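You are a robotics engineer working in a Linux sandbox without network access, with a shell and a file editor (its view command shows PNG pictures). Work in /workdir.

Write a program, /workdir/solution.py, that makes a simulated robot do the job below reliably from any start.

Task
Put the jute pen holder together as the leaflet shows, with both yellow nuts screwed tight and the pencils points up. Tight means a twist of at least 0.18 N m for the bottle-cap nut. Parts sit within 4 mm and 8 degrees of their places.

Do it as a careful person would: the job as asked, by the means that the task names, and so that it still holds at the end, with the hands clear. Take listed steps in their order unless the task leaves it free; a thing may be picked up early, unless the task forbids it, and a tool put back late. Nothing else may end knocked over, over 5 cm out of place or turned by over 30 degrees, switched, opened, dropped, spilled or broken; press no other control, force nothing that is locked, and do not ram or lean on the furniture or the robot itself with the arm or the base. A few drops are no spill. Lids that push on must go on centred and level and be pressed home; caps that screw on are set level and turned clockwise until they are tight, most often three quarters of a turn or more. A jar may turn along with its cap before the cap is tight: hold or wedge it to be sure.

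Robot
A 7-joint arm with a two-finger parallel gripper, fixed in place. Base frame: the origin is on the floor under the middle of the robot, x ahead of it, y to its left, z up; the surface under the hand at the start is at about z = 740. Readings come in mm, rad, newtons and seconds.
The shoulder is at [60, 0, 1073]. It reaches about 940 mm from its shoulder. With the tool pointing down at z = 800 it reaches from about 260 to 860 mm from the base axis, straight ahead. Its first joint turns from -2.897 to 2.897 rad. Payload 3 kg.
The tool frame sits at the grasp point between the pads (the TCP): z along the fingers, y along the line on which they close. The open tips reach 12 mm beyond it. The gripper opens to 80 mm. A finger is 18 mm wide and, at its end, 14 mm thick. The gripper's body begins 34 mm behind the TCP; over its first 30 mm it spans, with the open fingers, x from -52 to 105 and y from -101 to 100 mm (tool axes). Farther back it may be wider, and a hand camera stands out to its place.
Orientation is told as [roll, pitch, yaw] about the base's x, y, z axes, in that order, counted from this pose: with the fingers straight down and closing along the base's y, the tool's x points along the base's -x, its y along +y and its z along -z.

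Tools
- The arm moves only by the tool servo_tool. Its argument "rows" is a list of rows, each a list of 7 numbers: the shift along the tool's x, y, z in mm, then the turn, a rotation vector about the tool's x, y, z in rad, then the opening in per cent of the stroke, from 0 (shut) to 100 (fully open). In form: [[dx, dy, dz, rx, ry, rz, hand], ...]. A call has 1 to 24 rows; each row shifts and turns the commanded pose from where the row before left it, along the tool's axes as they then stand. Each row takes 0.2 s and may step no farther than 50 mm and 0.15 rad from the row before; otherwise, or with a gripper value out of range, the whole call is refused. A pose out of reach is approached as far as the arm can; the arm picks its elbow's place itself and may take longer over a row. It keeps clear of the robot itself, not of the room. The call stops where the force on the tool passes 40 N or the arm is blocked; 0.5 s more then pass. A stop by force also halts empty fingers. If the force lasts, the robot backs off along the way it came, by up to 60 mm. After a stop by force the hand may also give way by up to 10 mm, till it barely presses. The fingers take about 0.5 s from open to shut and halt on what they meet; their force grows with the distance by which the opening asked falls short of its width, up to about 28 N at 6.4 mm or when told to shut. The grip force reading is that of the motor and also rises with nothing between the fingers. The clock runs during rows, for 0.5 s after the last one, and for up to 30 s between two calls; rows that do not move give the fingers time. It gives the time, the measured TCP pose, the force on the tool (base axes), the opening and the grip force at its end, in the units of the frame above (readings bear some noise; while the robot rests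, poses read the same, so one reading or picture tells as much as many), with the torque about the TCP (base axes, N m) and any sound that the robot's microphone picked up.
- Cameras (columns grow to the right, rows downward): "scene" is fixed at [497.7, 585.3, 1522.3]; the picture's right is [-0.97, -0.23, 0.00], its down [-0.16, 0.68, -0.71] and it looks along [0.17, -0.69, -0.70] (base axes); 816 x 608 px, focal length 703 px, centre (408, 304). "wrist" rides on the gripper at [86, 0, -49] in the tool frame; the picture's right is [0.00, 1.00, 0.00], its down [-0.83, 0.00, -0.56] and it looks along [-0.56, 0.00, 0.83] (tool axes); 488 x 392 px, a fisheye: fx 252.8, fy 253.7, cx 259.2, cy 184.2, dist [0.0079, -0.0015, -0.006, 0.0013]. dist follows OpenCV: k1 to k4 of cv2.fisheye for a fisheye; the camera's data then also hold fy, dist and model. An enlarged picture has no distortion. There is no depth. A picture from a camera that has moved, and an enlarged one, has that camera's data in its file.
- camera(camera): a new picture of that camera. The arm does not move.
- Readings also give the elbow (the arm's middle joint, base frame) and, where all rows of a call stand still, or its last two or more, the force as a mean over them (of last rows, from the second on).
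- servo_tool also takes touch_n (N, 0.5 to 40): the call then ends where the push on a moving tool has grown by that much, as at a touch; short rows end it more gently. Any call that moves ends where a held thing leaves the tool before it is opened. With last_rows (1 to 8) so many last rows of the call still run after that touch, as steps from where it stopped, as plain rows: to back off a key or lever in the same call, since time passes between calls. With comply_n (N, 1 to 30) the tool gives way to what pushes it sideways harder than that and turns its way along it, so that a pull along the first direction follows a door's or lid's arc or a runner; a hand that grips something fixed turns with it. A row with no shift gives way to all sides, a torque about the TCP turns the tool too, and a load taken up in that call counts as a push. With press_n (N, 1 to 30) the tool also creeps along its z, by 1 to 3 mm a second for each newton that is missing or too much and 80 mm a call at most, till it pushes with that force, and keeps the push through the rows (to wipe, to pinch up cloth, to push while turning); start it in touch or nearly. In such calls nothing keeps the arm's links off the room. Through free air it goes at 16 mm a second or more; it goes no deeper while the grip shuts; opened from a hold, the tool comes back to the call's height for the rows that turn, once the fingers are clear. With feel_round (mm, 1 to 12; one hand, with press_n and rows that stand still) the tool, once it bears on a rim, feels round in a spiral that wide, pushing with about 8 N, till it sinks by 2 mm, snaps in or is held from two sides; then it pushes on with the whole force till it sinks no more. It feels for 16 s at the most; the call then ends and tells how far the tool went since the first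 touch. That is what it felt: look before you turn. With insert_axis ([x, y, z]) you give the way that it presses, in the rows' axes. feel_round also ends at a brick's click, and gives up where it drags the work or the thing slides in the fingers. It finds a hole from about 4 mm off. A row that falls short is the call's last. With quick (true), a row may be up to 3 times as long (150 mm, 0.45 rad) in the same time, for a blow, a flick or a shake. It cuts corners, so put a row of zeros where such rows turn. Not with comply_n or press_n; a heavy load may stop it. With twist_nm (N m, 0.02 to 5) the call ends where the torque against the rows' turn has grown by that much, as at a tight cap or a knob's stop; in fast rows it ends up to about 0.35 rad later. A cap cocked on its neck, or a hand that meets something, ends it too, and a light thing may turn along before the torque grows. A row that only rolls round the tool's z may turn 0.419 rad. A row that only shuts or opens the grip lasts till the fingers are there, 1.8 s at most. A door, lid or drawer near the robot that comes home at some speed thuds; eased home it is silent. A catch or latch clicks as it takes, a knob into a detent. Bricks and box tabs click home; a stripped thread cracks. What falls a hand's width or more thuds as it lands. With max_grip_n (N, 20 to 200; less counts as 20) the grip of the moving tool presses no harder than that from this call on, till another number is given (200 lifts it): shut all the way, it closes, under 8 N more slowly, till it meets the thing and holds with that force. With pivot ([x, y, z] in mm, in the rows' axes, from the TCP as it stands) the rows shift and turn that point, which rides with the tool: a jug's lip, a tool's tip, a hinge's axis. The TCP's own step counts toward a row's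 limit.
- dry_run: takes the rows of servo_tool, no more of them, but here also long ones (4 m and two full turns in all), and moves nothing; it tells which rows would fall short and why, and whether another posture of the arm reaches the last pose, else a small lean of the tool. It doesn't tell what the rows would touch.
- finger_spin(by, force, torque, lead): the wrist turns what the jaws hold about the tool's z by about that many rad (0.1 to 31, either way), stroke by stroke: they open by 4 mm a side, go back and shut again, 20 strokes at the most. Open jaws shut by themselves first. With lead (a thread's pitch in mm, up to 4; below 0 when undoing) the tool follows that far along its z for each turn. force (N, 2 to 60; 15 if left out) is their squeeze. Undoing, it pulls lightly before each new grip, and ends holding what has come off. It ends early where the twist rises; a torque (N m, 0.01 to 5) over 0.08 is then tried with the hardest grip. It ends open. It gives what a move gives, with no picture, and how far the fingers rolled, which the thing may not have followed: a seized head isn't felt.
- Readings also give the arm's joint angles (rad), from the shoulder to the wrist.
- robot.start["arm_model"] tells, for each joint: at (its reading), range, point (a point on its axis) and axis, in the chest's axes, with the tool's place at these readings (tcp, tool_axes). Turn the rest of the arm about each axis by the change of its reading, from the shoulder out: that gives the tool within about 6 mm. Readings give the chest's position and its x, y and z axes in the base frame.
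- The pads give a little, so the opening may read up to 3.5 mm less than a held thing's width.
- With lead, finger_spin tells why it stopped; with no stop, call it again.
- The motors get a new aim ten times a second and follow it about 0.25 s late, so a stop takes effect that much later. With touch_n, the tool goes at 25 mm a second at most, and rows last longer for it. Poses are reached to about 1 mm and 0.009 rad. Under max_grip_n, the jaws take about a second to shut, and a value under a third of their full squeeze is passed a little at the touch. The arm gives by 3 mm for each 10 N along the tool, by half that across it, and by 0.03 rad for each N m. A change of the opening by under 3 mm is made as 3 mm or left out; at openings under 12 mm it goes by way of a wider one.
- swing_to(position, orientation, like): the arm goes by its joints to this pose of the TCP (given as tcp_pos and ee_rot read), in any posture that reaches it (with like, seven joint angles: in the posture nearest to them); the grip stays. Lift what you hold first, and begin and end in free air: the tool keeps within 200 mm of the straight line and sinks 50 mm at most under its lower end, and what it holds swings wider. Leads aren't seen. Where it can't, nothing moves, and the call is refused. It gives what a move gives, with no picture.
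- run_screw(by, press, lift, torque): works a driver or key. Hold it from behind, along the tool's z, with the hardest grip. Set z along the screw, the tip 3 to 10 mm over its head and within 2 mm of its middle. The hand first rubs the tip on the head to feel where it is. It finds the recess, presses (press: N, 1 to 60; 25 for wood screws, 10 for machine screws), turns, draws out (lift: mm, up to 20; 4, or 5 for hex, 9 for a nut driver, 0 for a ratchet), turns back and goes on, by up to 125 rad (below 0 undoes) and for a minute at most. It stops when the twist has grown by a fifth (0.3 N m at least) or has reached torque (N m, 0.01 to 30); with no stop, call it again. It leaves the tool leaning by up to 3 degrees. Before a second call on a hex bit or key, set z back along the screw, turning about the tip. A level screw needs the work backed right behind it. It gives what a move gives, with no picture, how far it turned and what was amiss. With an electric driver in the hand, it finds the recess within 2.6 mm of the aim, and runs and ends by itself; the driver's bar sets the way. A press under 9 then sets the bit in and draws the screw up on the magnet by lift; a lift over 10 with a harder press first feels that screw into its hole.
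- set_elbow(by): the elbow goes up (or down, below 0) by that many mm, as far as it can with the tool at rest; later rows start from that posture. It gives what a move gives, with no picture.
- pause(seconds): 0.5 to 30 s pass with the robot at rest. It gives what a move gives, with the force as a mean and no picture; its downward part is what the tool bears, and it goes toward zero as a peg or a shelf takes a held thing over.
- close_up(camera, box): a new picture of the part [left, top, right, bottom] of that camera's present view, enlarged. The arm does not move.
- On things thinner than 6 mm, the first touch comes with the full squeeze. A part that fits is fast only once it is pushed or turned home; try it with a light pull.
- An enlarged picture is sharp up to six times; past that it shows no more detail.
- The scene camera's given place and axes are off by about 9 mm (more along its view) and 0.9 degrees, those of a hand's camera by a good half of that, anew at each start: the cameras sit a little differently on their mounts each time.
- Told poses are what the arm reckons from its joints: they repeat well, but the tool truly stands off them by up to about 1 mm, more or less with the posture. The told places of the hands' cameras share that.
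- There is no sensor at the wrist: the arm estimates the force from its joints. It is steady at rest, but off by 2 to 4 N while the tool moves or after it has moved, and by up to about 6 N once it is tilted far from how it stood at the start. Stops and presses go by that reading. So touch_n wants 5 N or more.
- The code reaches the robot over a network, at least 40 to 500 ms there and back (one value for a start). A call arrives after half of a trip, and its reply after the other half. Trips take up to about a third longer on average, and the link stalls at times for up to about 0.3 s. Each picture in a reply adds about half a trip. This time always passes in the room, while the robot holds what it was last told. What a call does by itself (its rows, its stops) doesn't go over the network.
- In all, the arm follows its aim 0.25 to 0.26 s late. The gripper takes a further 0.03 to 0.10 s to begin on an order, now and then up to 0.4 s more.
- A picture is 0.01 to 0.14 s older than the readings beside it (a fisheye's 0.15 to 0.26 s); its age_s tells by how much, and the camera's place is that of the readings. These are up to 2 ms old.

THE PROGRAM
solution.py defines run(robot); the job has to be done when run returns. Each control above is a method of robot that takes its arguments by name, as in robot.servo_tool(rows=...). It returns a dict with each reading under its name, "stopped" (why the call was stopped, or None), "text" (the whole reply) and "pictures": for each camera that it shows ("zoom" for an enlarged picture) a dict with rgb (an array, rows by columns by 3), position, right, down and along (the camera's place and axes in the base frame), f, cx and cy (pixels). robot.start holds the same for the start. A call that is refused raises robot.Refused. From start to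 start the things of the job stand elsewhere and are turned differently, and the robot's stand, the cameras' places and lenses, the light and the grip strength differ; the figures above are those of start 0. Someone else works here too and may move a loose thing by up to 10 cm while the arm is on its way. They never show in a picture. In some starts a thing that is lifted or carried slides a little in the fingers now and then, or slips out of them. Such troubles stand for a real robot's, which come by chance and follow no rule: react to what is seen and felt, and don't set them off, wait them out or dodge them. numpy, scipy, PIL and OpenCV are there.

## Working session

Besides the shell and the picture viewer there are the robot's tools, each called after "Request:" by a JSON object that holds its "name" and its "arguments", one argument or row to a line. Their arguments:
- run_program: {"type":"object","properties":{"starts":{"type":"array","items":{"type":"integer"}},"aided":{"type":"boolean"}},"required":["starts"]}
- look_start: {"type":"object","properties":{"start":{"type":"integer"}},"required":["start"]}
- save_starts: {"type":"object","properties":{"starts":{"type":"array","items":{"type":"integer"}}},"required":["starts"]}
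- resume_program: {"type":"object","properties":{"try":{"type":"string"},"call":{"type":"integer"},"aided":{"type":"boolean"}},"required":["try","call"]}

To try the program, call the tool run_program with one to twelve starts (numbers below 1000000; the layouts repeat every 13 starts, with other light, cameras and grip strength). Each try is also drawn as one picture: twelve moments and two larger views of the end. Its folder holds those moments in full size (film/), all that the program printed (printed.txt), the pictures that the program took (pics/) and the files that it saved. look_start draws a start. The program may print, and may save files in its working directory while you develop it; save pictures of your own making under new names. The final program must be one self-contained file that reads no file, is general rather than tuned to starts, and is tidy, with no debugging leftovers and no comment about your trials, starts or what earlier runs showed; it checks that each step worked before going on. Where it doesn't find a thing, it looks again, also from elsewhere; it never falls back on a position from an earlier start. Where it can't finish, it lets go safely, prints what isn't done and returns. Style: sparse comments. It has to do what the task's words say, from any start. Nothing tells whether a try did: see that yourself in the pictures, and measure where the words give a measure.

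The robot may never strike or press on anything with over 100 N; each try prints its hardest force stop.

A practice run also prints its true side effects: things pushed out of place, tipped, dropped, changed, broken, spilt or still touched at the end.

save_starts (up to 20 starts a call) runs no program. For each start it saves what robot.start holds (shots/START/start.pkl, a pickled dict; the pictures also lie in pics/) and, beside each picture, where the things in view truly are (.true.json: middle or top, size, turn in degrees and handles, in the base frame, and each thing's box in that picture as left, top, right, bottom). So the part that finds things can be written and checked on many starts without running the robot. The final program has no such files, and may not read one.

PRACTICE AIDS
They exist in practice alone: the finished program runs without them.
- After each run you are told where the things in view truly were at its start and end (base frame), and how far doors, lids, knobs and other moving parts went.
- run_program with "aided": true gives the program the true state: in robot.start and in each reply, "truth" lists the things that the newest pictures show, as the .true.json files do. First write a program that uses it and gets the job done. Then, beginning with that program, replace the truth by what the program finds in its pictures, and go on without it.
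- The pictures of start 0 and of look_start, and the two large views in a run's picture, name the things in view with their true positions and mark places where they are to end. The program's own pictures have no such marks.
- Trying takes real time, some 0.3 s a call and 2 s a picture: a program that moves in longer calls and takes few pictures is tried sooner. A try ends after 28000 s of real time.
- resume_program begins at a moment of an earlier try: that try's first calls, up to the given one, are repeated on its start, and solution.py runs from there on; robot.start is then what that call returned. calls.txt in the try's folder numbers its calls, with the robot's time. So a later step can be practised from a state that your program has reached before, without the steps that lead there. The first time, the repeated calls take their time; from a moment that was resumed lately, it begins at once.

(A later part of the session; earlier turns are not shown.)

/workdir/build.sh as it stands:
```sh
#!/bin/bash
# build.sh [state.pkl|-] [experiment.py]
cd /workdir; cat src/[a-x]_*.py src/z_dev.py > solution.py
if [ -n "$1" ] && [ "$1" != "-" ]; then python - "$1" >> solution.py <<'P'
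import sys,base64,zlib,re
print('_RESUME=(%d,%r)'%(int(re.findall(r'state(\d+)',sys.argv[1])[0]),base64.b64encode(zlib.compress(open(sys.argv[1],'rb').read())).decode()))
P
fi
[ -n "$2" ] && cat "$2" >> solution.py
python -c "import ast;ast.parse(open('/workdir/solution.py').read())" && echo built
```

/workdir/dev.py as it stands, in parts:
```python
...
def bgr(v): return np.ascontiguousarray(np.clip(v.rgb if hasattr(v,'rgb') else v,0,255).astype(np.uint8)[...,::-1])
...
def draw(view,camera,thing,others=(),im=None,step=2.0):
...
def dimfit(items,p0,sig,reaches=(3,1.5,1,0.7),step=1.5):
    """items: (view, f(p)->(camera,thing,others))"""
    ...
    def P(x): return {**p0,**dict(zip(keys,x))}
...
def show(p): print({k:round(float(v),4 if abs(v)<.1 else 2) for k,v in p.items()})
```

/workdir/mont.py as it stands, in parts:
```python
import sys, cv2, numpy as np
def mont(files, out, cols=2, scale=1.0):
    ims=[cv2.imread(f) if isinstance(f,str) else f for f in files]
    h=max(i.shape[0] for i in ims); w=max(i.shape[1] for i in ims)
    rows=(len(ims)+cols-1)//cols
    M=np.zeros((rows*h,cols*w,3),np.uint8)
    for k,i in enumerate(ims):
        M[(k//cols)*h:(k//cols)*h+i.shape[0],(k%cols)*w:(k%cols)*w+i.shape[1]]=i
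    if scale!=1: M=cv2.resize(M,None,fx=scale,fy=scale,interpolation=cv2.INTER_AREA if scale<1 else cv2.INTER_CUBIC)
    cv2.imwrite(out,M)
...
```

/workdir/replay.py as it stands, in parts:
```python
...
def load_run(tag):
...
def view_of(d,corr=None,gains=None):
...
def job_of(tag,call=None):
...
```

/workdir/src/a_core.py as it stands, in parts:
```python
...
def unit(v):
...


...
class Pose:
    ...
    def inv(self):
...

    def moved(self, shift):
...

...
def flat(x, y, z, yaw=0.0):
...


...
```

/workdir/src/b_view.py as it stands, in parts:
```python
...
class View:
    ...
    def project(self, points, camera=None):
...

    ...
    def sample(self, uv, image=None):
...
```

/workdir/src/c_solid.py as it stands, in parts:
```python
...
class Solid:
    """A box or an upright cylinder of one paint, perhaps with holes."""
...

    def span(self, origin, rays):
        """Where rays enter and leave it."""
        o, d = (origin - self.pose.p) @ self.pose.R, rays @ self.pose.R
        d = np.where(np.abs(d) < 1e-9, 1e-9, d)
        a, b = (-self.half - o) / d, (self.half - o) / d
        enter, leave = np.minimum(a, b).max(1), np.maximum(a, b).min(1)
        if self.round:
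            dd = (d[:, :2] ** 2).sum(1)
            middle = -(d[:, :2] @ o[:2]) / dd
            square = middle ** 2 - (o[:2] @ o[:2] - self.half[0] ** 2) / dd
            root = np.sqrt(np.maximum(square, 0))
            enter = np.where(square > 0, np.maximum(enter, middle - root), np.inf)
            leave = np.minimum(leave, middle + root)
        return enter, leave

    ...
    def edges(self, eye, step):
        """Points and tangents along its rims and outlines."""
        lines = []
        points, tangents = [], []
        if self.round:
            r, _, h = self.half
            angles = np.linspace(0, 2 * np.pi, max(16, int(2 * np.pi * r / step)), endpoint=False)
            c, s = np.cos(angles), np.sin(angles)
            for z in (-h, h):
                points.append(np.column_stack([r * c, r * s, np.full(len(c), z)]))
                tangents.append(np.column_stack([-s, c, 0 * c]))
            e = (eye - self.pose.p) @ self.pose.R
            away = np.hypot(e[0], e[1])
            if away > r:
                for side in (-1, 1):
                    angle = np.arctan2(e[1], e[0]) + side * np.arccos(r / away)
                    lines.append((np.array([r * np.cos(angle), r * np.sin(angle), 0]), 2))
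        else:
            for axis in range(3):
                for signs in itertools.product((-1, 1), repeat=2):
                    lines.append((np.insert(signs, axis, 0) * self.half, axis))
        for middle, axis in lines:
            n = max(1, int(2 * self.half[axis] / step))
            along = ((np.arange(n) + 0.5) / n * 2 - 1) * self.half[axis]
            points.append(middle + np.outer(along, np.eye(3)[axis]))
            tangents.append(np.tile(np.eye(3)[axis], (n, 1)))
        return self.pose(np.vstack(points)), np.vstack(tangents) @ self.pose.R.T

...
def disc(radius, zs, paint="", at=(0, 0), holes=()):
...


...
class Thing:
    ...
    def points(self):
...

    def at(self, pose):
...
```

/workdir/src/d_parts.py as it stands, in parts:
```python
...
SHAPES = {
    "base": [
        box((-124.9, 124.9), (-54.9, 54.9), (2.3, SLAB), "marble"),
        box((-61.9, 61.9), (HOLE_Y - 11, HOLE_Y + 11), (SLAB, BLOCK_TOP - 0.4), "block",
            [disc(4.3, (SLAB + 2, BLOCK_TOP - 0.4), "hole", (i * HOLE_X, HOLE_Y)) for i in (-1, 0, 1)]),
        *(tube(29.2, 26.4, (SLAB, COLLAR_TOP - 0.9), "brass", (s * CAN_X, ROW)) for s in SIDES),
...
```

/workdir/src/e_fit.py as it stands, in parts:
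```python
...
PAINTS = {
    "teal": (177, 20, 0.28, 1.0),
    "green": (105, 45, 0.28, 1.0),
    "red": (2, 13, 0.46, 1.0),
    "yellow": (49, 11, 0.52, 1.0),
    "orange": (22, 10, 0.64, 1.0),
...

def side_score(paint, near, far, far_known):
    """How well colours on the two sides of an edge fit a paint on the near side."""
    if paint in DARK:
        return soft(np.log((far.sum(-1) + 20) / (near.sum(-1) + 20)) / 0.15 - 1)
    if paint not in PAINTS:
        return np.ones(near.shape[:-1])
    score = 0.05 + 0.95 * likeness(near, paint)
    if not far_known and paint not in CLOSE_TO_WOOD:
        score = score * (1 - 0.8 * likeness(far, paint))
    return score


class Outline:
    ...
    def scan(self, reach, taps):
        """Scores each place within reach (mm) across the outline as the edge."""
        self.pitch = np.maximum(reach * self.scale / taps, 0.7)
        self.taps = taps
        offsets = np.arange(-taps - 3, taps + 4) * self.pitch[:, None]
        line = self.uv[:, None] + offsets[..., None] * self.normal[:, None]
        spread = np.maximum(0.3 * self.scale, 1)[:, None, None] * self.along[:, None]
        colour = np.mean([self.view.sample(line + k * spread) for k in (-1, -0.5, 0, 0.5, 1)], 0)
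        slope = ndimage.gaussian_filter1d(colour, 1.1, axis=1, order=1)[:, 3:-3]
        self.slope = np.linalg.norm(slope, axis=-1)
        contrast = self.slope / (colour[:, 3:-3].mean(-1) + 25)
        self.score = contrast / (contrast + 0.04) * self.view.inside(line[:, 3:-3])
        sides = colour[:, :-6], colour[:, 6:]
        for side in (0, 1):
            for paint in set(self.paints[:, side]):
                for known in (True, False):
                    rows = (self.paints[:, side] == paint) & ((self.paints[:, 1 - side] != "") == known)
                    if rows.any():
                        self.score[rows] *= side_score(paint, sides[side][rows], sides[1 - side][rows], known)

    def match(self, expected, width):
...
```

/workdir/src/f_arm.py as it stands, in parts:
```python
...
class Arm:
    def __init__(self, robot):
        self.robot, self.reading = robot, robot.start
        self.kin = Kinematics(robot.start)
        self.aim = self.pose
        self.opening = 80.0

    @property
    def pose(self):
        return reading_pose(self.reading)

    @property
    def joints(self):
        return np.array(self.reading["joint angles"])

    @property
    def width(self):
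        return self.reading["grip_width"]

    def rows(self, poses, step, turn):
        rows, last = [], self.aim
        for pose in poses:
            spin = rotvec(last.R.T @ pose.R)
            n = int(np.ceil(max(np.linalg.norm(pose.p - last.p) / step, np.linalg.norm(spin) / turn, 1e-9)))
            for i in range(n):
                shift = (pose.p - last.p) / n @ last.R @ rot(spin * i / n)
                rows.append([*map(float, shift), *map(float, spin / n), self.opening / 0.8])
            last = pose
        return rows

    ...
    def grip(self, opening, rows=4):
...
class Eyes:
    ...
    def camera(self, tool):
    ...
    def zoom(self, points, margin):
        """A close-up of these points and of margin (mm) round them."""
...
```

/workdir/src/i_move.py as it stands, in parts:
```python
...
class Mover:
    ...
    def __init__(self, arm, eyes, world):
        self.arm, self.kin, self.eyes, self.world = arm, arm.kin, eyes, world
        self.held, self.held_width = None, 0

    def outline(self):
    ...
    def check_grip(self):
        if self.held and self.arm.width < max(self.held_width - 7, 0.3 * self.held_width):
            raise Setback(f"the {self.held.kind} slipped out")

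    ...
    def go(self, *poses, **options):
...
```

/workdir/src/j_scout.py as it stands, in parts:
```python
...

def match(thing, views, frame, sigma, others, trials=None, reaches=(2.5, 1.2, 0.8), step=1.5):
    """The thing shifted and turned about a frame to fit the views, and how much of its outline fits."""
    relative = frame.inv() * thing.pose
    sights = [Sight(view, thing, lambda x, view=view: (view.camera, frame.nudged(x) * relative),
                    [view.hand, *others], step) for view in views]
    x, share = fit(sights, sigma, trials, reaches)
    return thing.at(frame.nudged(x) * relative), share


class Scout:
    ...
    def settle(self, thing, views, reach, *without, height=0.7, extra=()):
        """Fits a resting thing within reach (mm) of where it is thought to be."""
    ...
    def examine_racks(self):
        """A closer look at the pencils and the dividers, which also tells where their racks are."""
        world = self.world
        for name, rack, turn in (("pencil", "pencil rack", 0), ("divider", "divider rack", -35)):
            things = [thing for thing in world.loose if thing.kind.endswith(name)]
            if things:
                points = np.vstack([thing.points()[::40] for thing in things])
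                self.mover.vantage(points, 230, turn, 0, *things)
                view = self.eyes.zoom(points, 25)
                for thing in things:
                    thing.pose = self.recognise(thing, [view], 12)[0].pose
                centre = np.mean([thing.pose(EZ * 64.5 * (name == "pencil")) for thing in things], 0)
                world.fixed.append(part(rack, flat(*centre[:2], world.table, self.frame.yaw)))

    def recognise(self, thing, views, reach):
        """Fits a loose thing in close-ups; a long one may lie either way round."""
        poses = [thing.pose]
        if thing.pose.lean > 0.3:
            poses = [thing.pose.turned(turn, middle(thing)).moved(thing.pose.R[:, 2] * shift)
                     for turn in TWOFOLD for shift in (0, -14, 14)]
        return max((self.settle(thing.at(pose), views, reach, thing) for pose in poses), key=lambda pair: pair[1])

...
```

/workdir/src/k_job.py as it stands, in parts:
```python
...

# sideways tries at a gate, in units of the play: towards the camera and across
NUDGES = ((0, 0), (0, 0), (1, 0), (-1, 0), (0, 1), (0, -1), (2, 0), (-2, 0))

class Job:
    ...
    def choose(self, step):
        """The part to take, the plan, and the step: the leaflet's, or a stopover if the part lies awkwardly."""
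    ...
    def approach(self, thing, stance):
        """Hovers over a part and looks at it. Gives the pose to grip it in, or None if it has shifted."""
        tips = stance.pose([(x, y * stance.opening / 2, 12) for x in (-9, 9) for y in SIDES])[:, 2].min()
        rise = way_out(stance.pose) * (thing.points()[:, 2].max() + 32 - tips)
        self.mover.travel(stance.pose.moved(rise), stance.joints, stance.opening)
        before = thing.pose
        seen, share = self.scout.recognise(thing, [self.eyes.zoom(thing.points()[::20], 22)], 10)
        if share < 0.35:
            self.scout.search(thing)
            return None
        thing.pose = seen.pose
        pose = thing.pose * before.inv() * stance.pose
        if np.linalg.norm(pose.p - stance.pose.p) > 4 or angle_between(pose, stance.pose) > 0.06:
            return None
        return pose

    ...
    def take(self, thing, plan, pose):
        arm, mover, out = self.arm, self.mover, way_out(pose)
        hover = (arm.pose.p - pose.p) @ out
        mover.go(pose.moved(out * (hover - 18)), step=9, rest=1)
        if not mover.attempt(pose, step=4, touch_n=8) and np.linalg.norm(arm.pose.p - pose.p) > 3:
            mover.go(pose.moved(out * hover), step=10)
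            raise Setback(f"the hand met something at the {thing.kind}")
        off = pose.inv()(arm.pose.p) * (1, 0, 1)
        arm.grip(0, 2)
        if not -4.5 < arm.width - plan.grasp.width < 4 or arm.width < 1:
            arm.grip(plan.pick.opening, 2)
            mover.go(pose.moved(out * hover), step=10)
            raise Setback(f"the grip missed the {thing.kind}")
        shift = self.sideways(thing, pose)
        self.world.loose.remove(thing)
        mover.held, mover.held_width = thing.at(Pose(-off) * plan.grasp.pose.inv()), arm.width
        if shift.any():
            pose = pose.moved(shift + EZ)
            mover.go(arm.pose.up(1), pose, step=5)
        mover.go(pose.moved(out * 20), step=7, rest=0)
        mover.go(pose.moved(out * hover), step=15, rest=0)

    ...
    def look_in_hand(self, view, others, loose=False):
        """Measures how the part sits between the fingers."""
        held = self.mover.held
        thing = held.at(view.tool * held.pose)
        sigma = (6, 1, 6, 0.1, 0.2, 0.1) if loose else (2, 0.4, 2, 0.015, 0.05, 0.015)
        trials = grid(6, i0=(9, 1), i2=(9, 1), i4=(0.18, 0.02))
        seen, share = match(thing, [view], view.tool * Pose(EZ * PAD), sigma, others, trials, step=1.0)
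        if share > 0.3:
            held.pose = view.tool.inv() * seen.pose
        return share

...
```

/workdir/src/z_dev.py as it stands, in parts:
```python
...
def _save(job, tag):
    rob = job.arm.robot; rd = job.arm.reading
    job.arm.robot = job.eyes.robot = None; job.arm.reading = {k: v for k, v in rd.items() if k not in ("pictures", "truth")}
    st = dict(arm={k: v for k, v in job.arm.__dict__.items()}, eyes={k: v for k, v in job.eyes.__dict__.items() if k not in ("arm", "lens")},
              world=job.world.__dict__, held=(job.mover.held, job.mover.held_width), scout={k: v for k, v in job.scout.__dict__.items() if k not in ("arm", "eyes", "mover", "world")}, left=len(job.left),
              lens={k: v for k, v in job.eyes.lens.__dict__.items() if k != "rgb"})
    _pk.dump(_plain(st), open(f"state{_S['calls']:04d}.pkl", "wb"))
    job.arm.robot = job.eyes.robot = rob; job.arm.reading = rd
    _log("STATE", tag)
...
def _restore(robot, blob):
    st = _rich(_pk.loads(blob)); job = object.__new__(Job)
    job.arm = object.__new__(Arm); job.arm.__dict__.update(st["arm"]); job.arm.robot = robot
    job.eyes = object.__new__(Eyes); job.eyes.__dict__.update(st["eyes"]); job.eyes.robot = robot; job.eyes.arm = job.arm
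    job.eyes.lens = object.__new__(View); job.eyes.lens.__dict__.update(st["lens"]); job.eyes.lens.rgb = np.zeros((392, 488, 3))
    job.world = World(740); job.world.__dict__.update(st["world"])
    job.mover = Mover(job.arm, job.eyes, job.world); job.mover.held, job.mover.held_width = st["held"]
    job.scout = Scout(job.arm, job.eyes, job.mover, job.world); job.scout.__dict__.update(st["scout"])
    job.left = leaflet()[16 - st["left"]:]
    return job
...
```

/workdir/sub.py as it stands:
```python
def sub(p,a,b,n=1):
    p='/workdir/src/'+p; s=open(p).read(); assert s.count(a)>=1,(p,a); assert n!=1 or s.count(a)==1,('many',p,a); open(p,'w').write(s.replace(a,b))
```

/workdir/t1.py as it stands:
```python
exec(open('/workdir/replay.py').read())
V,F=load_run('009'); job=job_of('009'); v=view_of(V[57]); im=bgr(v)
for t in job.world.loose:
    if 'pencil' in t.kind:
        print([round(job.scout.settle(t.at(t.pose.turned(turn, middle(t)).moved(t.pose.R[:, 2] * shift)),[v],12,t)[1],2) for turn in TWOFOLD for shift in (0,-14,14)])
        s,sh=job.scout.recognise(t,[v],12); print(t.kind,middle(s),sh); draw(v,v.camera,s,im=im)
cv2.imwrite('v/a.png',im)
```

```bash
cd /workdir; python - <<'E'
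from sub import sub
sub('j_scout.py','''        return max((self.settle(thing.at(pose), views, reach, thing) for pose in poses), key=lambda pair: pair[1])''',
'''        return max((self.settle(thing.at(pose), [view], reach, thing) for pose in poses),
                   key=lambda pair: pair[1] + pointed(pair[0], view))''')
sub('j_scout.py','def recognise(self, thing, views, reach):\n        """Fits a loose thing in close-ups;','def recognise(self, thing, view, reach):\n        """Fits a loose thing in a close-up;')
sub('j_scout.py','self.recognise(thing, [view], 12)','self.recognise(thing, view, 12)')
sub('k_job.py','[self.eyes.zoom(thing.points()[::20], 22)], 10)','self.eyes.zoom(thing.points()[::20], 22), 10)')
sub('j_scout.py','''def match(thing''','''def pointed(thing, view):
    """How much lighter than its surroundings the place of a pencil's cone is."""
    if not thing.kind.endswith("pencil"):
        return 0
    cone = thing.pose([(0, 0, z) for z in (118.5, 120.5, 122.5, 124.5)])
    side = unit(np.cross(thing.pose.R[:, 2], cone[0] - view.camera.p))
    left, centre, right = (view.sample(view.project(cone + side * k)[None]).mean() + 10 for k in (-7, 0, 7))
    return np.clip(np.log(2 * centre / (left + right)), -0.15, 0.15)


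def match(thing''')
E
sed -i 's/recognise(t,\[v\],12)/recognise(t,v,12)/; s/print(t.kind,middle(s),sh)/print(t.kind,middle(s),sh,pointed(s,v),pointed(s.at(s.pose.turned(np.pi,s.pose(EZ*58.2))),v))/' t1.py; python t1.py; ./build.sh
```

```text
[0.92, 0.91, 0.77, 0.95, 0.96, 0.6]
red pencil [  62.944 -653.83   758.176] 0.9569377990430622 0.15 -0.15
[0.76, 0.65, 0.69, 0.82, 0.81, 0.5]
yellow pencil [  61.76  -688.024  758.577] 0.8186274509803921 0.15 -0.108681515
[0.94, 0.87, 0.94, 0.91, 0.91, 0.64]
blue pencil [  64.332 -616.164  758.144] 0.937799043062201 0.15 -0.038158137
built
```

Request:
{"name": "run_program", "arguments": {
  "starts": [1]
}}

```text
start 1: the program ran to its end; ended at 109 s after 70 calls; force stops 0; side effects: none; picture: runs/010_start1/film.png
truly, at the start (base frame, mm): marble pen holder base middle [281.0, -543.0, 773.0], turned 176.0 degrees; tall twine-wound can middle [551.0, -402.0, 798.0], turned 43.0 degrees; short twine-wound can middle [478.0, -555.0, 775.0], turned -91.0 degrees; white cotton reel middle [353.0, -367.0, 757.0], turned 56.0 degrees; white cotton reel middle [553.0, -591.0, 757.0], turned 168.0 degrees; plywood yoke middle [278.0, -686.0, 758.0], turned 178.0 degrees; red bangle middle [113.0, -444.0, 746.0], turned -2.0 degrees; green bangle middle [68.0, -548.0, 746.0], turned 11.0 degrees; green bangle middle [-15.0, -701.0, 746.0], turned -96.0 degrees; red bangle middle [129.0, -315.0, 746.0], turned 60.0 degrees; orange divider middle [485.0, -658.0, 772.0], turned 178.0 degrees; blue divider middle [483.0, -702.0, 772.0], turned 178.0 degrees; red colouring pencil middle [60.0, -653.0, 758.0], turned 88.0 degrees; yellow colouring pencil middle [59.0, -688.0, 758.0], turned -92.0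 degrees; blue colouring pencil middle [62.0, -616.0, 758.0], turned -92.0 degrees; bottle-cap nut middle [264.0, -408.0, 747.0], turned 65.0 degrees
truly, at the end (base frame, mm): marble pen holder base middle [281.0, -543.0, 773.0], turned 176.0 degrees; tall twine-wound can middle [551.0, -402.0, 798.0], turned 43.0 degrees; short twine-wound can middle [478.0, -555.0, 775.0], turned -88.0 degrees; white cotton reel middle [353.0, -367.0, 757.0], turned 56.0 degrees; white cotton reel middle [553.0, -591.0, 757.0], turned 168.0 degrees; plywood yoke middle [278.0, -686.0, 758.0], turned 178.0 degrees; red bangle middle [113.0, -444.0, 746.0], turned -2.0 degrees; green bangle middle [68.0, -548.0, 746.0], turned 11.0 degrees; green bangle middle [-15.0, -701.0, 746.0], turned -96.0 degrees; red bangle middle [129.0, -315.0, 746.0], turned 60.0 degrees; orange divider middle [485.0, -658.0, 772.0], turned 178.0 degrees; blue divider middle [483.0, -702.0, 772.0], turned 178.0 degrees; red colouring pencil middle [60.0, -653.0, 758.0], turned 88.0 degrees; yellow colouring pencil middle [59.0, -688.0, 758.0], turned -92.0 degrees; blue colouring pencil middle [62.0, -616.0, 758.0], turned -92.0 degrees; bottle-cap nut middle [264.0, -408.0, 747.0], turned 65.0 degrees
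 ~~~~~~~^^^^^^^^^^^^^^
  File "solution.py", line 1766, in g
    r = f(self, *a, **k)
  File "solution.py", line 1688, in do
    self.take(thing, plan, pose)
    ~~~~~~~~~^^^^^^^^^^^^^^^^^^^
  File "solution.py", line 1766, in g
    r = f(self, *a, **k)
  File "solution.py", line 1559, in take
    raise Setback(f"the grip missed the {thing.kind}")
<run_path>.Setback: the grip missed the short can

calls 70 clock 108.9 left 16 setbacks [' the grip missed the short can']
```

```bash
cd /workdir; grep -E "grip|move|plan|can  " runs/010_start1/log.txt | cut -c1-200 | head; sed -n 4p runs/010_start1/log.txt | cut -c300-600
```

```text
[  23   28.2]       grip (80, 2) -> 79.9 0.1 F [0.0, 0.3, 0.2]
[  26   29.9]       grip (30, 2) -> 29.7 0.0 F [0.3, 1.0, 1.3]
[  61   94.8]   plan c0.0 w50 at [ 0.  0. 53.] tilt -0 pick hd 134 roll -0 op 64 rm 25.0 slack 107 | put hd 110 rm 24.1 lift 0 stroke 0
[  65   99.3]     fit short can      sh 0.65 d [ 1.06  1.67 -0.67] deg [-0. -0.  0.] 0.1s
[  67  104.0]       move ok err [-0.12 -0.6  -0.54] mrad [ 0.  0. -1.] F [0.5, 0.2, 0.0] touch
[  68  105.6]       grip (0, 2) -> 30.5 25.3 F [2.3, -0.2, 1.8]
[  69  106.8]       grip (64, 2) -> 64.5 0.1 F [1.5, 0.2, -0.6]
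[  70  108.9] !!! SETBACK the grip missed the short can
    self.take(thing, plan, pose)
    raise Setback(f"the grip missed the {thing.kind}")
```

```bash
cd /workdir; cat > x1.py <<'E'
def _experiment(job):
    arm=job.arm; step=job.left[0]
    thing,plan,leg=job.choose(step); pose=job.approach(thing,plan.pick)
    job.mover.go(pose,step=8)
    for w in (54,51,48,45,42,38,33,25):
        arm.grip(w,3)
        if w in (54,45,38,25): job.eyes.zoom(thing.points()[::20],25)
    arm.grip(64,3); job.eyes.zoom(thing.points()[::20],25)
E
./build.sh runs/010_start1/state0061.pkl x1.py
```

```text
built
```

Request:
{"name": "resume_program", "arguments": {
  "try": "010_start1",
  "call": 61
}}

```text
start 1: the program ran to its end; ended at 116 s after 19 calls; force stops 0; side effects: none; picture: runs/011_start1/film.png
truly, at the start (base frame, mm): marble pen holder base middle [281.0, -543.0, 773.0], turned 176.0 degrees; tall twine-wound can middle [551.0, -402.0, 798.0], turned 43.0 degrees; short twine-wound can middle [478.0, -555.0, 775.0], turned -91.0 degrees; white cotton reel middle [353.0, -367.0, 757.0], turned 56.0 degrees; white cotton reel middle [553.0, -591.0, 757.0], turned 168.0 degrees; plywood yoke middle [278.0, -686.0, 758.0], turned 178.0 degrees; red bangle middle [113.0, -444.0, 746.0], turned -2.0 degrees; green bangle middle [68.0, -548.0, 746.0], turned 11.0 degrees; green bangle middle [-15.0, -701.0, 746.0], turned -96.0 degrees; red bangle middle [129.0, -315.0, 746.0], turned 60.0 degrees; orange divider middle [485.0, -658.0, 772.0], turned 178.0 degrees; blue divider middle [483.0, -702.0, 772.0], turned 178.0 degrees; red colouring pencil middle [60.0, -653.0, 758.0], turned 88.0 degrees; yellow colouring pencil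 middle [59.0, -688.0, 758.0], turned -92.0 degrees; blue colouring pencil middle [62.0, -616.0, 758.0], turned -92.0 degrees; bottle-cap nut middle [264.0, -408.0, 747.0], turned 65.0 degrees
truly, at the end (base frame, mm): marble pen holder base middle [281.0, -543.0, 773.0], turned 176.0 degrees; tall twine-wound can middle [551.0, -402.0, 798.0], turned 43.0 degrees; short twine-wound can middle [478.0, -555.0, 775.0], turned -87.0 degrees; white cotton reel middle [353.0, -367.0, 757.0], turned 56.0 degrees; plywood yoke middle [278.0, -686.0, 758.0], turned 178.0 degrees; red bangle middle [113.0, -444.0, 746.0], turned -2.0 degrees; green bangle middle [68.0, -548.0, 746.0], turned 11.0 degrees; green bangle middle [-15.0, -701.0, 746.0], turned -96.0 degrees; red bangle middle [129.0, -315.0, 746.0], turned 60.0 degrees; orange divider middle [485.0, -658.0, 772.0], turned 178.0 degrees; blue divider middle [483.0, -702.0, 772.0], turned 178.0 degrees; red colouring pencil middle [60.0, -653.0, 758.0], turned 88.0 degrees; yellow colouring pencil middle [59.0, -688.0, 758.0], turned -92.0 degrees; blue colouring pencil middle [62.0, -616.0, 758.0], turned -92.0 degrees; bottle-cap nut middle [264.0, -408.0, 747.0], turned 65.0 degrees; bottle-cap nut middle [360.0, -421.0, 747.0], turned 93.0 degrees
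calls 80 clock 115.4 left 16 setbacks []
```

```bash
cd /workdir; grep -E "grip" runs/011_start1/log.txt | cut -c1-200; python - <<'E'
import glob,cv2
from mont import mont
fs=sorted(glob.glob('runs/011_start1/pics/*zoom.png'))[-5:]; print(fs)
mont([cv2.imread(f) for f in fs],'v/a.png',5,.7)
E
```

```text
[  67  103.2]       grip (54, 3) -> 53.7 0.1 F [-0.5, 2.1, 0.1]
[  69  104.5]       grip (51, 3) -> 50.8 0.1 F [-0.5, 2.1, 0.1]
[  70  105.8]       grip (48, 3) -> 48.1 0.4 F [-0.7, 2.0, 0.3]
[  71  107.0]       grip (45, 3) -> 44.8 2.3 F [-0.2, 1.9, -0.2]
[  73  108.5]       grip (42, 3) -> 42.7 3.1 F [-0.2, 1.9, 0.0]
[  74  110.3]       grip (38, 3) -> 39.7 4.8 F [-0.5, 2.0, 0.3]
[  76  112.1]       grip (33, 3) -> 35.9 9.0 F [-0.7, 2.2, 1.6]
[  77  113.9]       grip (25, 3) -> 30.8 23.8 F [-0.1, 1.0, 1.5]
[  79  115.4]       grip (64, 3) -> 63.7 0.0 F [0.0, 0.7, -0.2]
['runs/011_start1/pics/082_zoom.png', 'runs/011_start1/pics/087_zoom.png', 'runs/011_start1/pics/091_zoom.png', 'runs/011_start1/pics/094_zoom.png', 'runs/011_start1/pics/096_zoom.png']
```

View /workdir/v/a.png

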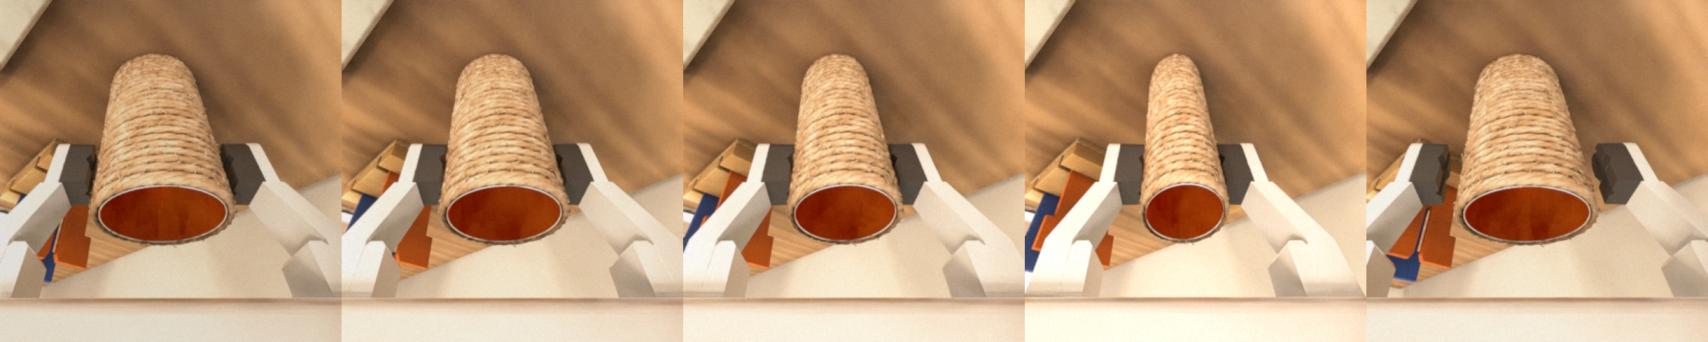

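```bash
cd /workdir; python - <<'E'
from sub import sub
sub('c_solid.py','''            dd = (d[:, :2] ** 2).sum(1)
            middle = -(d[:, :2] @ o[:2]) / dd
            square = middle ** 2 - (o[:2] @ o[:2] - self.half[0] ** 2) / dd
''','''            o, d = o[:2] / self.half[:2], d[:, :2] / self.half[:2]
            dd = (d ** 2).sum(1)
            middle = -(d @ o) / dd
            square = middle ** 2 - (o @ o - 1) / dd
''')
sub('c_solid.py','''            r, _, h = self.half
            angles = np.linspace(0, 2 * np.pi, max(16, int(2 * np.pi * r / step)), endpoint=False)
            c, s = np.cos(angles), np.sin(angles)
            for z in (-h, h):
                points.append(np.column_stack([r * c, r * s, np.full(len(c), z)]))
                tangents.append(np.column_stack([-s, c, 0 * c]))
            e = (eye - self.pose.p) @ self.pose.R
            away = np.hypot(e[0], e[1])
            if away > r:
                for side in (-1, 1):
                    angle = np.arctan2(e[1], e[0]) + side * np.arccos(r / away)
                    lines.append((np.array([r * np.cos(angle), r * np.sin(angle), 0]), 2))
''','''            a, b, h = self.half
            angles = np.linspace(0, 2 * np.pi, max(16, int(2 * np.pi * a / step)), endpoint=False)
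            c, s = np.cos(angles), np.sin(angles)
            for z in (-h, h):
                points.append(np.column_stack([a * c, b * s, np.full(len(c), z)]))
                tangents.append(unit(np.column_stack([-a * s, b * c, 0 * c])))
            e = (eye - self.pose.p) @ self.pose.R / self.half
            away = np.hypot(e[0], e[1])
            if away > 1:
                for side in (-1, 1):
                    angle = np.arctan2(e[1], e[0]) + side * np.arccos(1 / away)
                    lines.append((np.array([a * np.cos(angle), b * np.sin(angle), 0]), 2))
''')
sub('c_solid.py','''    def span(self''','''    def squashed(self, factor):
        return Solid(self.round, self.pose, self.half * (1, factor, 1), self.paint,
                     [hole.squashed(factor) for hole in self.holes])

    def span(self''')
E
cat > t1.py <<'E'
exec(open('/workdir/replay.py').read())
V,F=load_run('011'); job=job_of('010'); ims=[]
t=[t for t in job.world.loose if t.kind=='short can'][0]
for k in sorted(V)[1:]:
    v=view_of(V[k]); P=flat(*(v.tool.p[:2]),t.pose.p[2],np.arctan2(-v.tool.R[0,1],v.tool.R[1,1]))
    f=lambda p:(v.camera,Thing('c',[s.squashed(p['w']/50) for s in SHAPES['short can']],P.moved((p['x'],p['y'],p['z']))),[v.hand])
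    p=dimfit([(v,f)],dict(w=min(50,v.width+1),x=0,y=0,z=0),{'*':3}); print(k,v.width,end=' '); show(p)
    ims.append(draw(v,*f(p)))
mont(ims,'v/a.png',5,.7)
E
python t1.py
```

```text
n 284 med err 0.0915746803684603 inl 0.7288732394366197
68 53.7 {'w': 50.31, 'x': 0.13, 'y': -0.12, 'z': -0.53}
n 283 med err 0.11167638538351331 inl 0.7137809187279152
72 44.8 {'w': 45.1, 'x': 0.3, 'y': -0.2, 'z': -0.64}
n 273 med err 0.11579135023455338 inl 0.7106227106227107
75 39.7 {'w': 40.18, 'x': 0.46, 'y': -0.39, 'z': -0.59}
n 258 med err 0.11181367947597443 inl 0.7713178294573644
78 30.8 {'w': 31.05, 'x': 0.43, 'y': -0.2, 'z': -0.49}
n 285 med err 0.11056640239733857 inl 0.7298245614035088
80 63.7 {'w': 49.84, 'x': 0.47, 'y': -0.6, 'z': -0.41}
```

View /workdir/v/a.png

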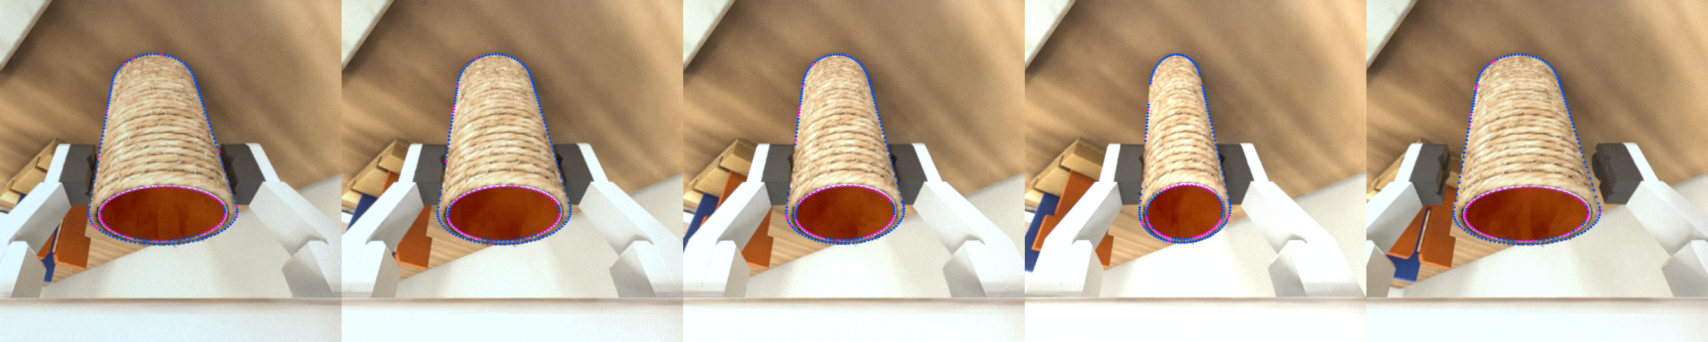

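```bash
cd /workdir; cat > t1.py <<'E'
exec(open('/workdir/replay.py').read())
V,F=load_run('011'); job=job_of('010'); ims=[]
t=[t for t in job.world.loose if t.kind=='short can'][0]
vs=[view_of(V[k]) for k in (65,68,80)]
def sol(p): return [disc(24.9,(1.5,69.2),'twine',holes=[disc(p['ro'],(2,69.2),'tin')]), disc(p['ro'],(2,p['top']),'tin',holes=[disc(p['ri'],(3,p['top']),'copper')])]
P=Pose((*vs[1].tool.p[:2],t.pose.p[2]))
it=[(v,lambda p,v=v:(v.camera,Thing('c',sol(p),P.moved((p['x'],p['y'],p['z']))),[v.hand])) for v in (vs[0],vs[2])]
p=dimfit(it,dict(ro=22.2,ri=21.1,top=70,x=0,y=0,z=0),{'*':1},reaches=(1.5,.8,.5,.4)); show(p)
for v,f in it: ims.append(cv2.resize(bgr(v)[200:420,100:400],None,fx=2.5,fy=2.5)); ims.append(cv2.resize(draw(v,*f(p))[200:420,100:400],None,fx=2.5,fy=2.5))
mont(ims,'v/a.png',2,1)
E
python t1.py
```

```text
n 301 med err 0.16678908816336774 inl 0.7641196013289037
{'ro': 22.2, 'ri': 21.1, 'top': 70.0, 'x': 0.0131, 'y': -0.45, 'z': -0.73}
```

View /workdir/v/a.png

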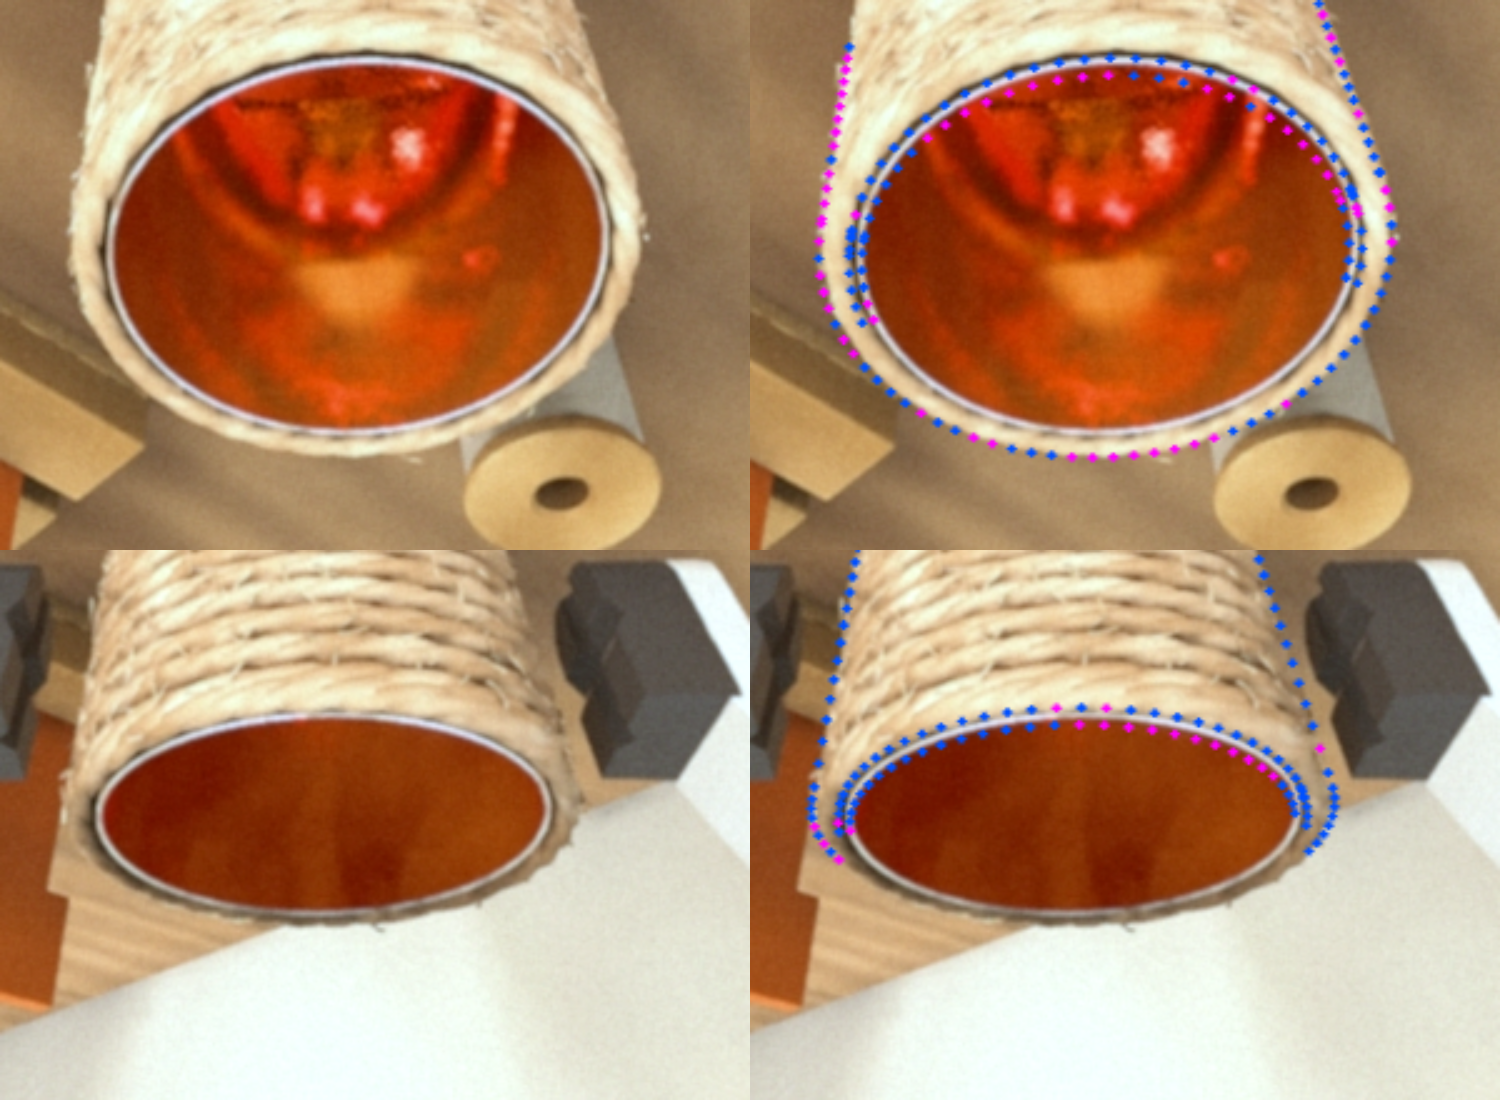

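```bash
cd /workdir; python - <<'E'
from sub import sub
sub('e_fit.py','''def side_score(paint, near, far, far_known):
    """How well colours on the two sides of an edge fit a paint on the near side."""''','''def side_score(paint, beyond, near, far):
    """How well colours on the two sides of an edge fit a paint on the near side."""''')
sub('e_fit.py','''    if paint not in PAINTS:
        return np.ones''','''    if paint not in PAINTS or (paint, beyond) == ("twine", "copper"):
        return np.ones''')
sub('e_fit.py','if not far_known and paint','if not beyond and paint')
sub('e_fit.py','''        sides = colour[:, :-6], colour[:, 6:]
        for side in (0, 1):
            for paint in set(self.paints[:, side]):
                for known in (True, False):
                    rows = (self.paints[:, side] == paint) & ((self.paints[:, 1 - side] != "") == known)
                    if rows.any():
                        self.score[rows] *= side_score(paint, sides[side][rows], sides[1 - side][rows], known)
''','''        for a, b in set(map(tuple, self.paints)):
            rows = (self.paints == (a, b)).all(1)
            before, after = colour[rows, :-6], colour[rows, 6:]
            self.score[rows] *= side_score(a, b, before, after) * side_score(b, a, after, before)
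''')
E
cat > t1.py <<'E'
exec(open('/workdir/replay.py').read())
V,F=load_run('011'); job=job_of('010'); ims=[]
t=[t for t in job.world.loose if t.kind=='short can'][0]
def sol(p): return [disc(p['ro'],(1.5,p['top']),'twine',holes=[disc(p['ri'],(2,p['top']),'copper')])]
for k in (65,68,80):
    v=view_of(V[k]); P=t.pose
    f=lambda p,v=v:(v.camera,Thing('c',sol(p),P.moved((p['x'],p['y'],p['z']))),[v.hand])
    p=dimfit([(v,f)],dict(ro=24.9,ri=21.5,top=69.2,x=0,y=0,z=-.5),{'*':1,'z':.1},reaches=(1.5,.8,.6,.5)); show(p)
    ims.append(draw(v,*f(p)))
mont(ims,'v/a.png',3,1)
E
python t1.py
```

```text
n 233 med err 0.27378716739593323 inl 0.43776824034334766
{'ro': 24.72, 'ri': 21.24, 'top': 68.9, 'x': 0.13, 'y': 0.37, 'z': -0.5}
n 269 med err 0.2509811693215146 inl 0.5427509293680297
{'ro': 25.0, 'ri': 21.47, 'top': 69.36, 'x': 0.18, 'y': 0.16, 'z': -0.5}
n 223 med err 0.19134056844174707 inl 0.6636771300448431
{'ro': 24.07, 'ri': 21.62, 'top': 69.42, 'x': 0.32, 'y': 1.08, 'z': -0.5}
```

```bash
cd /workdir; sed -i 's/v=view_of(V\[k\]); P=t.pose/v=view_of(V[k]); P=Pose((*view_of(V[68]).tool.p[:2],t.pose.p[2]))/; s/reaches=(1.5,.8,.6,.5)/reaches=(3,1.5,.8,.6)/' t1.py; python t1.py
```

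```text
n 234 med err 0.042185413472312486 inl 0.8162393162393162
{'ro': 24.95, 'ri': 21.22, 'top': 68.74, 'x': 0.0666, 'y': -0.12, 'z': -0.5}
n 285 med err 0.07736707145760277 inl 0.9473684210526315
{'ro': 25.08, 'ri': 21.12, 'top': 69.1, 'x': 0.24, 'y': -0.2, 'z': -0.5}
n 282 med err 0.0897279821628078 inl 0.9468085106382979
{'ro': 24.8, 'ri': 20.94, 'top': 69.27, 'x': -0.0061, 'y': -0.34, 'z': -0.5}
```

```bash
cd /workdir; python - <<'E'
from sub import sub
sub('i_move.py','''        self.held, self.held_width = None, 0
''','''        self.held = None
''')
sub('i_move.py','''        if self.held and self.arm.width < max(self.held_width - 7, 0.3 * self.held_width):''','''        if self.held and not self.arm.gripping:''')
sub('f_arm.py','''    def rows(self''','''    @property
    def gripping(self):
        return self.reading["grasp_force"] > 1.5 and self.width > max(self.opening + 0.8, 1.2)

    def rows(self''')
sub('k_job.py','''        arm.grip(0, 2)
        if not -4.5 < arm.width - plan.grasp.width < 4 or arm.width < 1:''','''        arm.grip(plan.grasp.width - SQUEEZE, 2)
        if not arm.gripping or arm.width > plan.grasp.width + 4:''')
sub('k_job.py','''        mover.held, mover.held_width = thing.at(Pose(-off) * plan.grasp.pose.inv()), arm.width
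''','''        mover.held = thing.at(Pose(-off) * plan.grasp.pose.inv())
''')
sub('k_job.py','''        thing = held.at(view.tool * held.pose)
''','''        thing = held.at(view.tool * held.pose)
        if held.kind.endswith("can"):
            thing.solids = [solid.squashed(min(1, (view.width + 0.3) / 50)) for solid in held.solids]
''')
sub('k_job.py','''NUDGES = ''','''NUDGES = ''')
sub('k_job.py','''# sideways tries''','''SQUEEZE = 14
# sideways tries''')
sub('z_dev.py','held=(job.mover.held, job.mover.held_width)','held=(job.mover.held, 0)')
sub('z_dev.py','job.mover.held, job.mover.held_width = st["held"]','job.mover.held, _ = st["held"]')
E
./build.sh runs/010_start1/state0061.pkl
```

```text
built
```

Request:
{"name": "resume_program", "arguments": {
  "try": "010_start1",
  "call": 61
}}

```text
start 1: the program ran to its end; ended at 325 s after 168 calls; force stops 0; side effects: ph nut0 is still touched; picture: runs/012_start1/film.png
truly, at the start (base frame, mm): marble pen holder base middle [281.0, -543.0, 773.0], turned 176.0 degrees; tall twine-wound can middle [551.0, -402.0, 798.0], turned 43.0 degrees; short twine-wound can middle [478.0, -555.0, 775.0], turned -91.0 degrees; white cotton reel middle [353.0, -367.0, 757.0], turned 56.0 degrees; white cotton reel middle [553.0, -591.0, 757.0], turned 168.0 degrees; plywood yoke middle [278.0, -686.0, 758.0], turned 178.0 degrees; red bangle middle [113.0, -444.0, 746.0], turned -2.0 degrees; green bangle middle [68.0, -548.0, 746.0], turned 11.0 degrees; green bangle middle [-15.0, -701.0, 746.0], turned -96.0 degrees; red bangle middle [129.0, -315.0, 746.0], turned 60.0 degrees; orange divider middle [485.0, -658.0, 772.0], turned 178.0 degrees; blue divider middle [483.0, -702.0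, 772.0], turned 178.0 degrees; red colouring pencil middle [60.0, -653.0, 758.0], turned 88.0 degrees; yellow colouring pencil middle [59.0, -688.0, 758.0], turned -92.0 degrees; blue colouring pencil middle [62.0, -616.0, 758.0], turned -92.0 degrees; bottle-cap nut middle [264.0, -408.0, 747.0], turned 65.0 degrees
truly, at the end (base frame, mm): marble pen holder base middle [281.0, -543.0, 773.0], turned 176.0 degrees; tall twine-wound can middle [313.0, -562.0, 816.0], turned 19.0 degrees; short twine-wound can middle [247.0, -558.0, 793.0], turned -112.0 degrees; white cotton reel middle [384.0, -566.0, 775.0], turned 62.0 degrees; white cotton reel middle [175.0, -552.0, 775.0], turned -165.0 degrees; plywood yoke middle [280.0, -561.0, 794.0], turned 176.0 degrees; red bangle middle [113.0, -444.0, 746.0], turned -2.0 degrees; green bangle middle [68.0, -548.0, 746.0], turned 11.0 degrees; green bangle middle [-15.0, -701.0, 746.0], turned -96.0 degrees; red bangle middle [129.0, -315.0, 746.0], turned 60.0 degrees; orange divider middle [485.0, -658.0, 772.0], turned 178.0 degrees; blue divider middle [483.0, -702.0, 772.0], turned 178.0 degrees; red colouring pencil middle [60.0, -653.0, 758.0], turned 88.0 degrees; yellow colouring pencil middle [59.0, -688.0, 758.0], turned -92.0 degrees; blue colouring pencil middle [62.0, -616.0, 758.0], turned -92.0 degrees; bottle-cap nut middle [175.0, -553.0, 830.0], turned 172.0 degrees
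on.py", line 1684, in place
    self.lower(step, stance)
    ~~~~~~~~~~^^^^^^^^^^^^^^
  File "solution.py", line 1775, in g
    r = f(self, *a, **k)
  File "solution.py", line 1649, in lower
    return self.screw(step, stance)
           ~~~~~~~~~~^^^^^^^^^^^^^^
  File "solution.py", line 1775, in g
    r = f(self, *a, **k)
  File "solution.py", line 1689, in screw
    raise SystemExit
SystemExit

calls 229 clock 324.9 left 11 setbacks []
```

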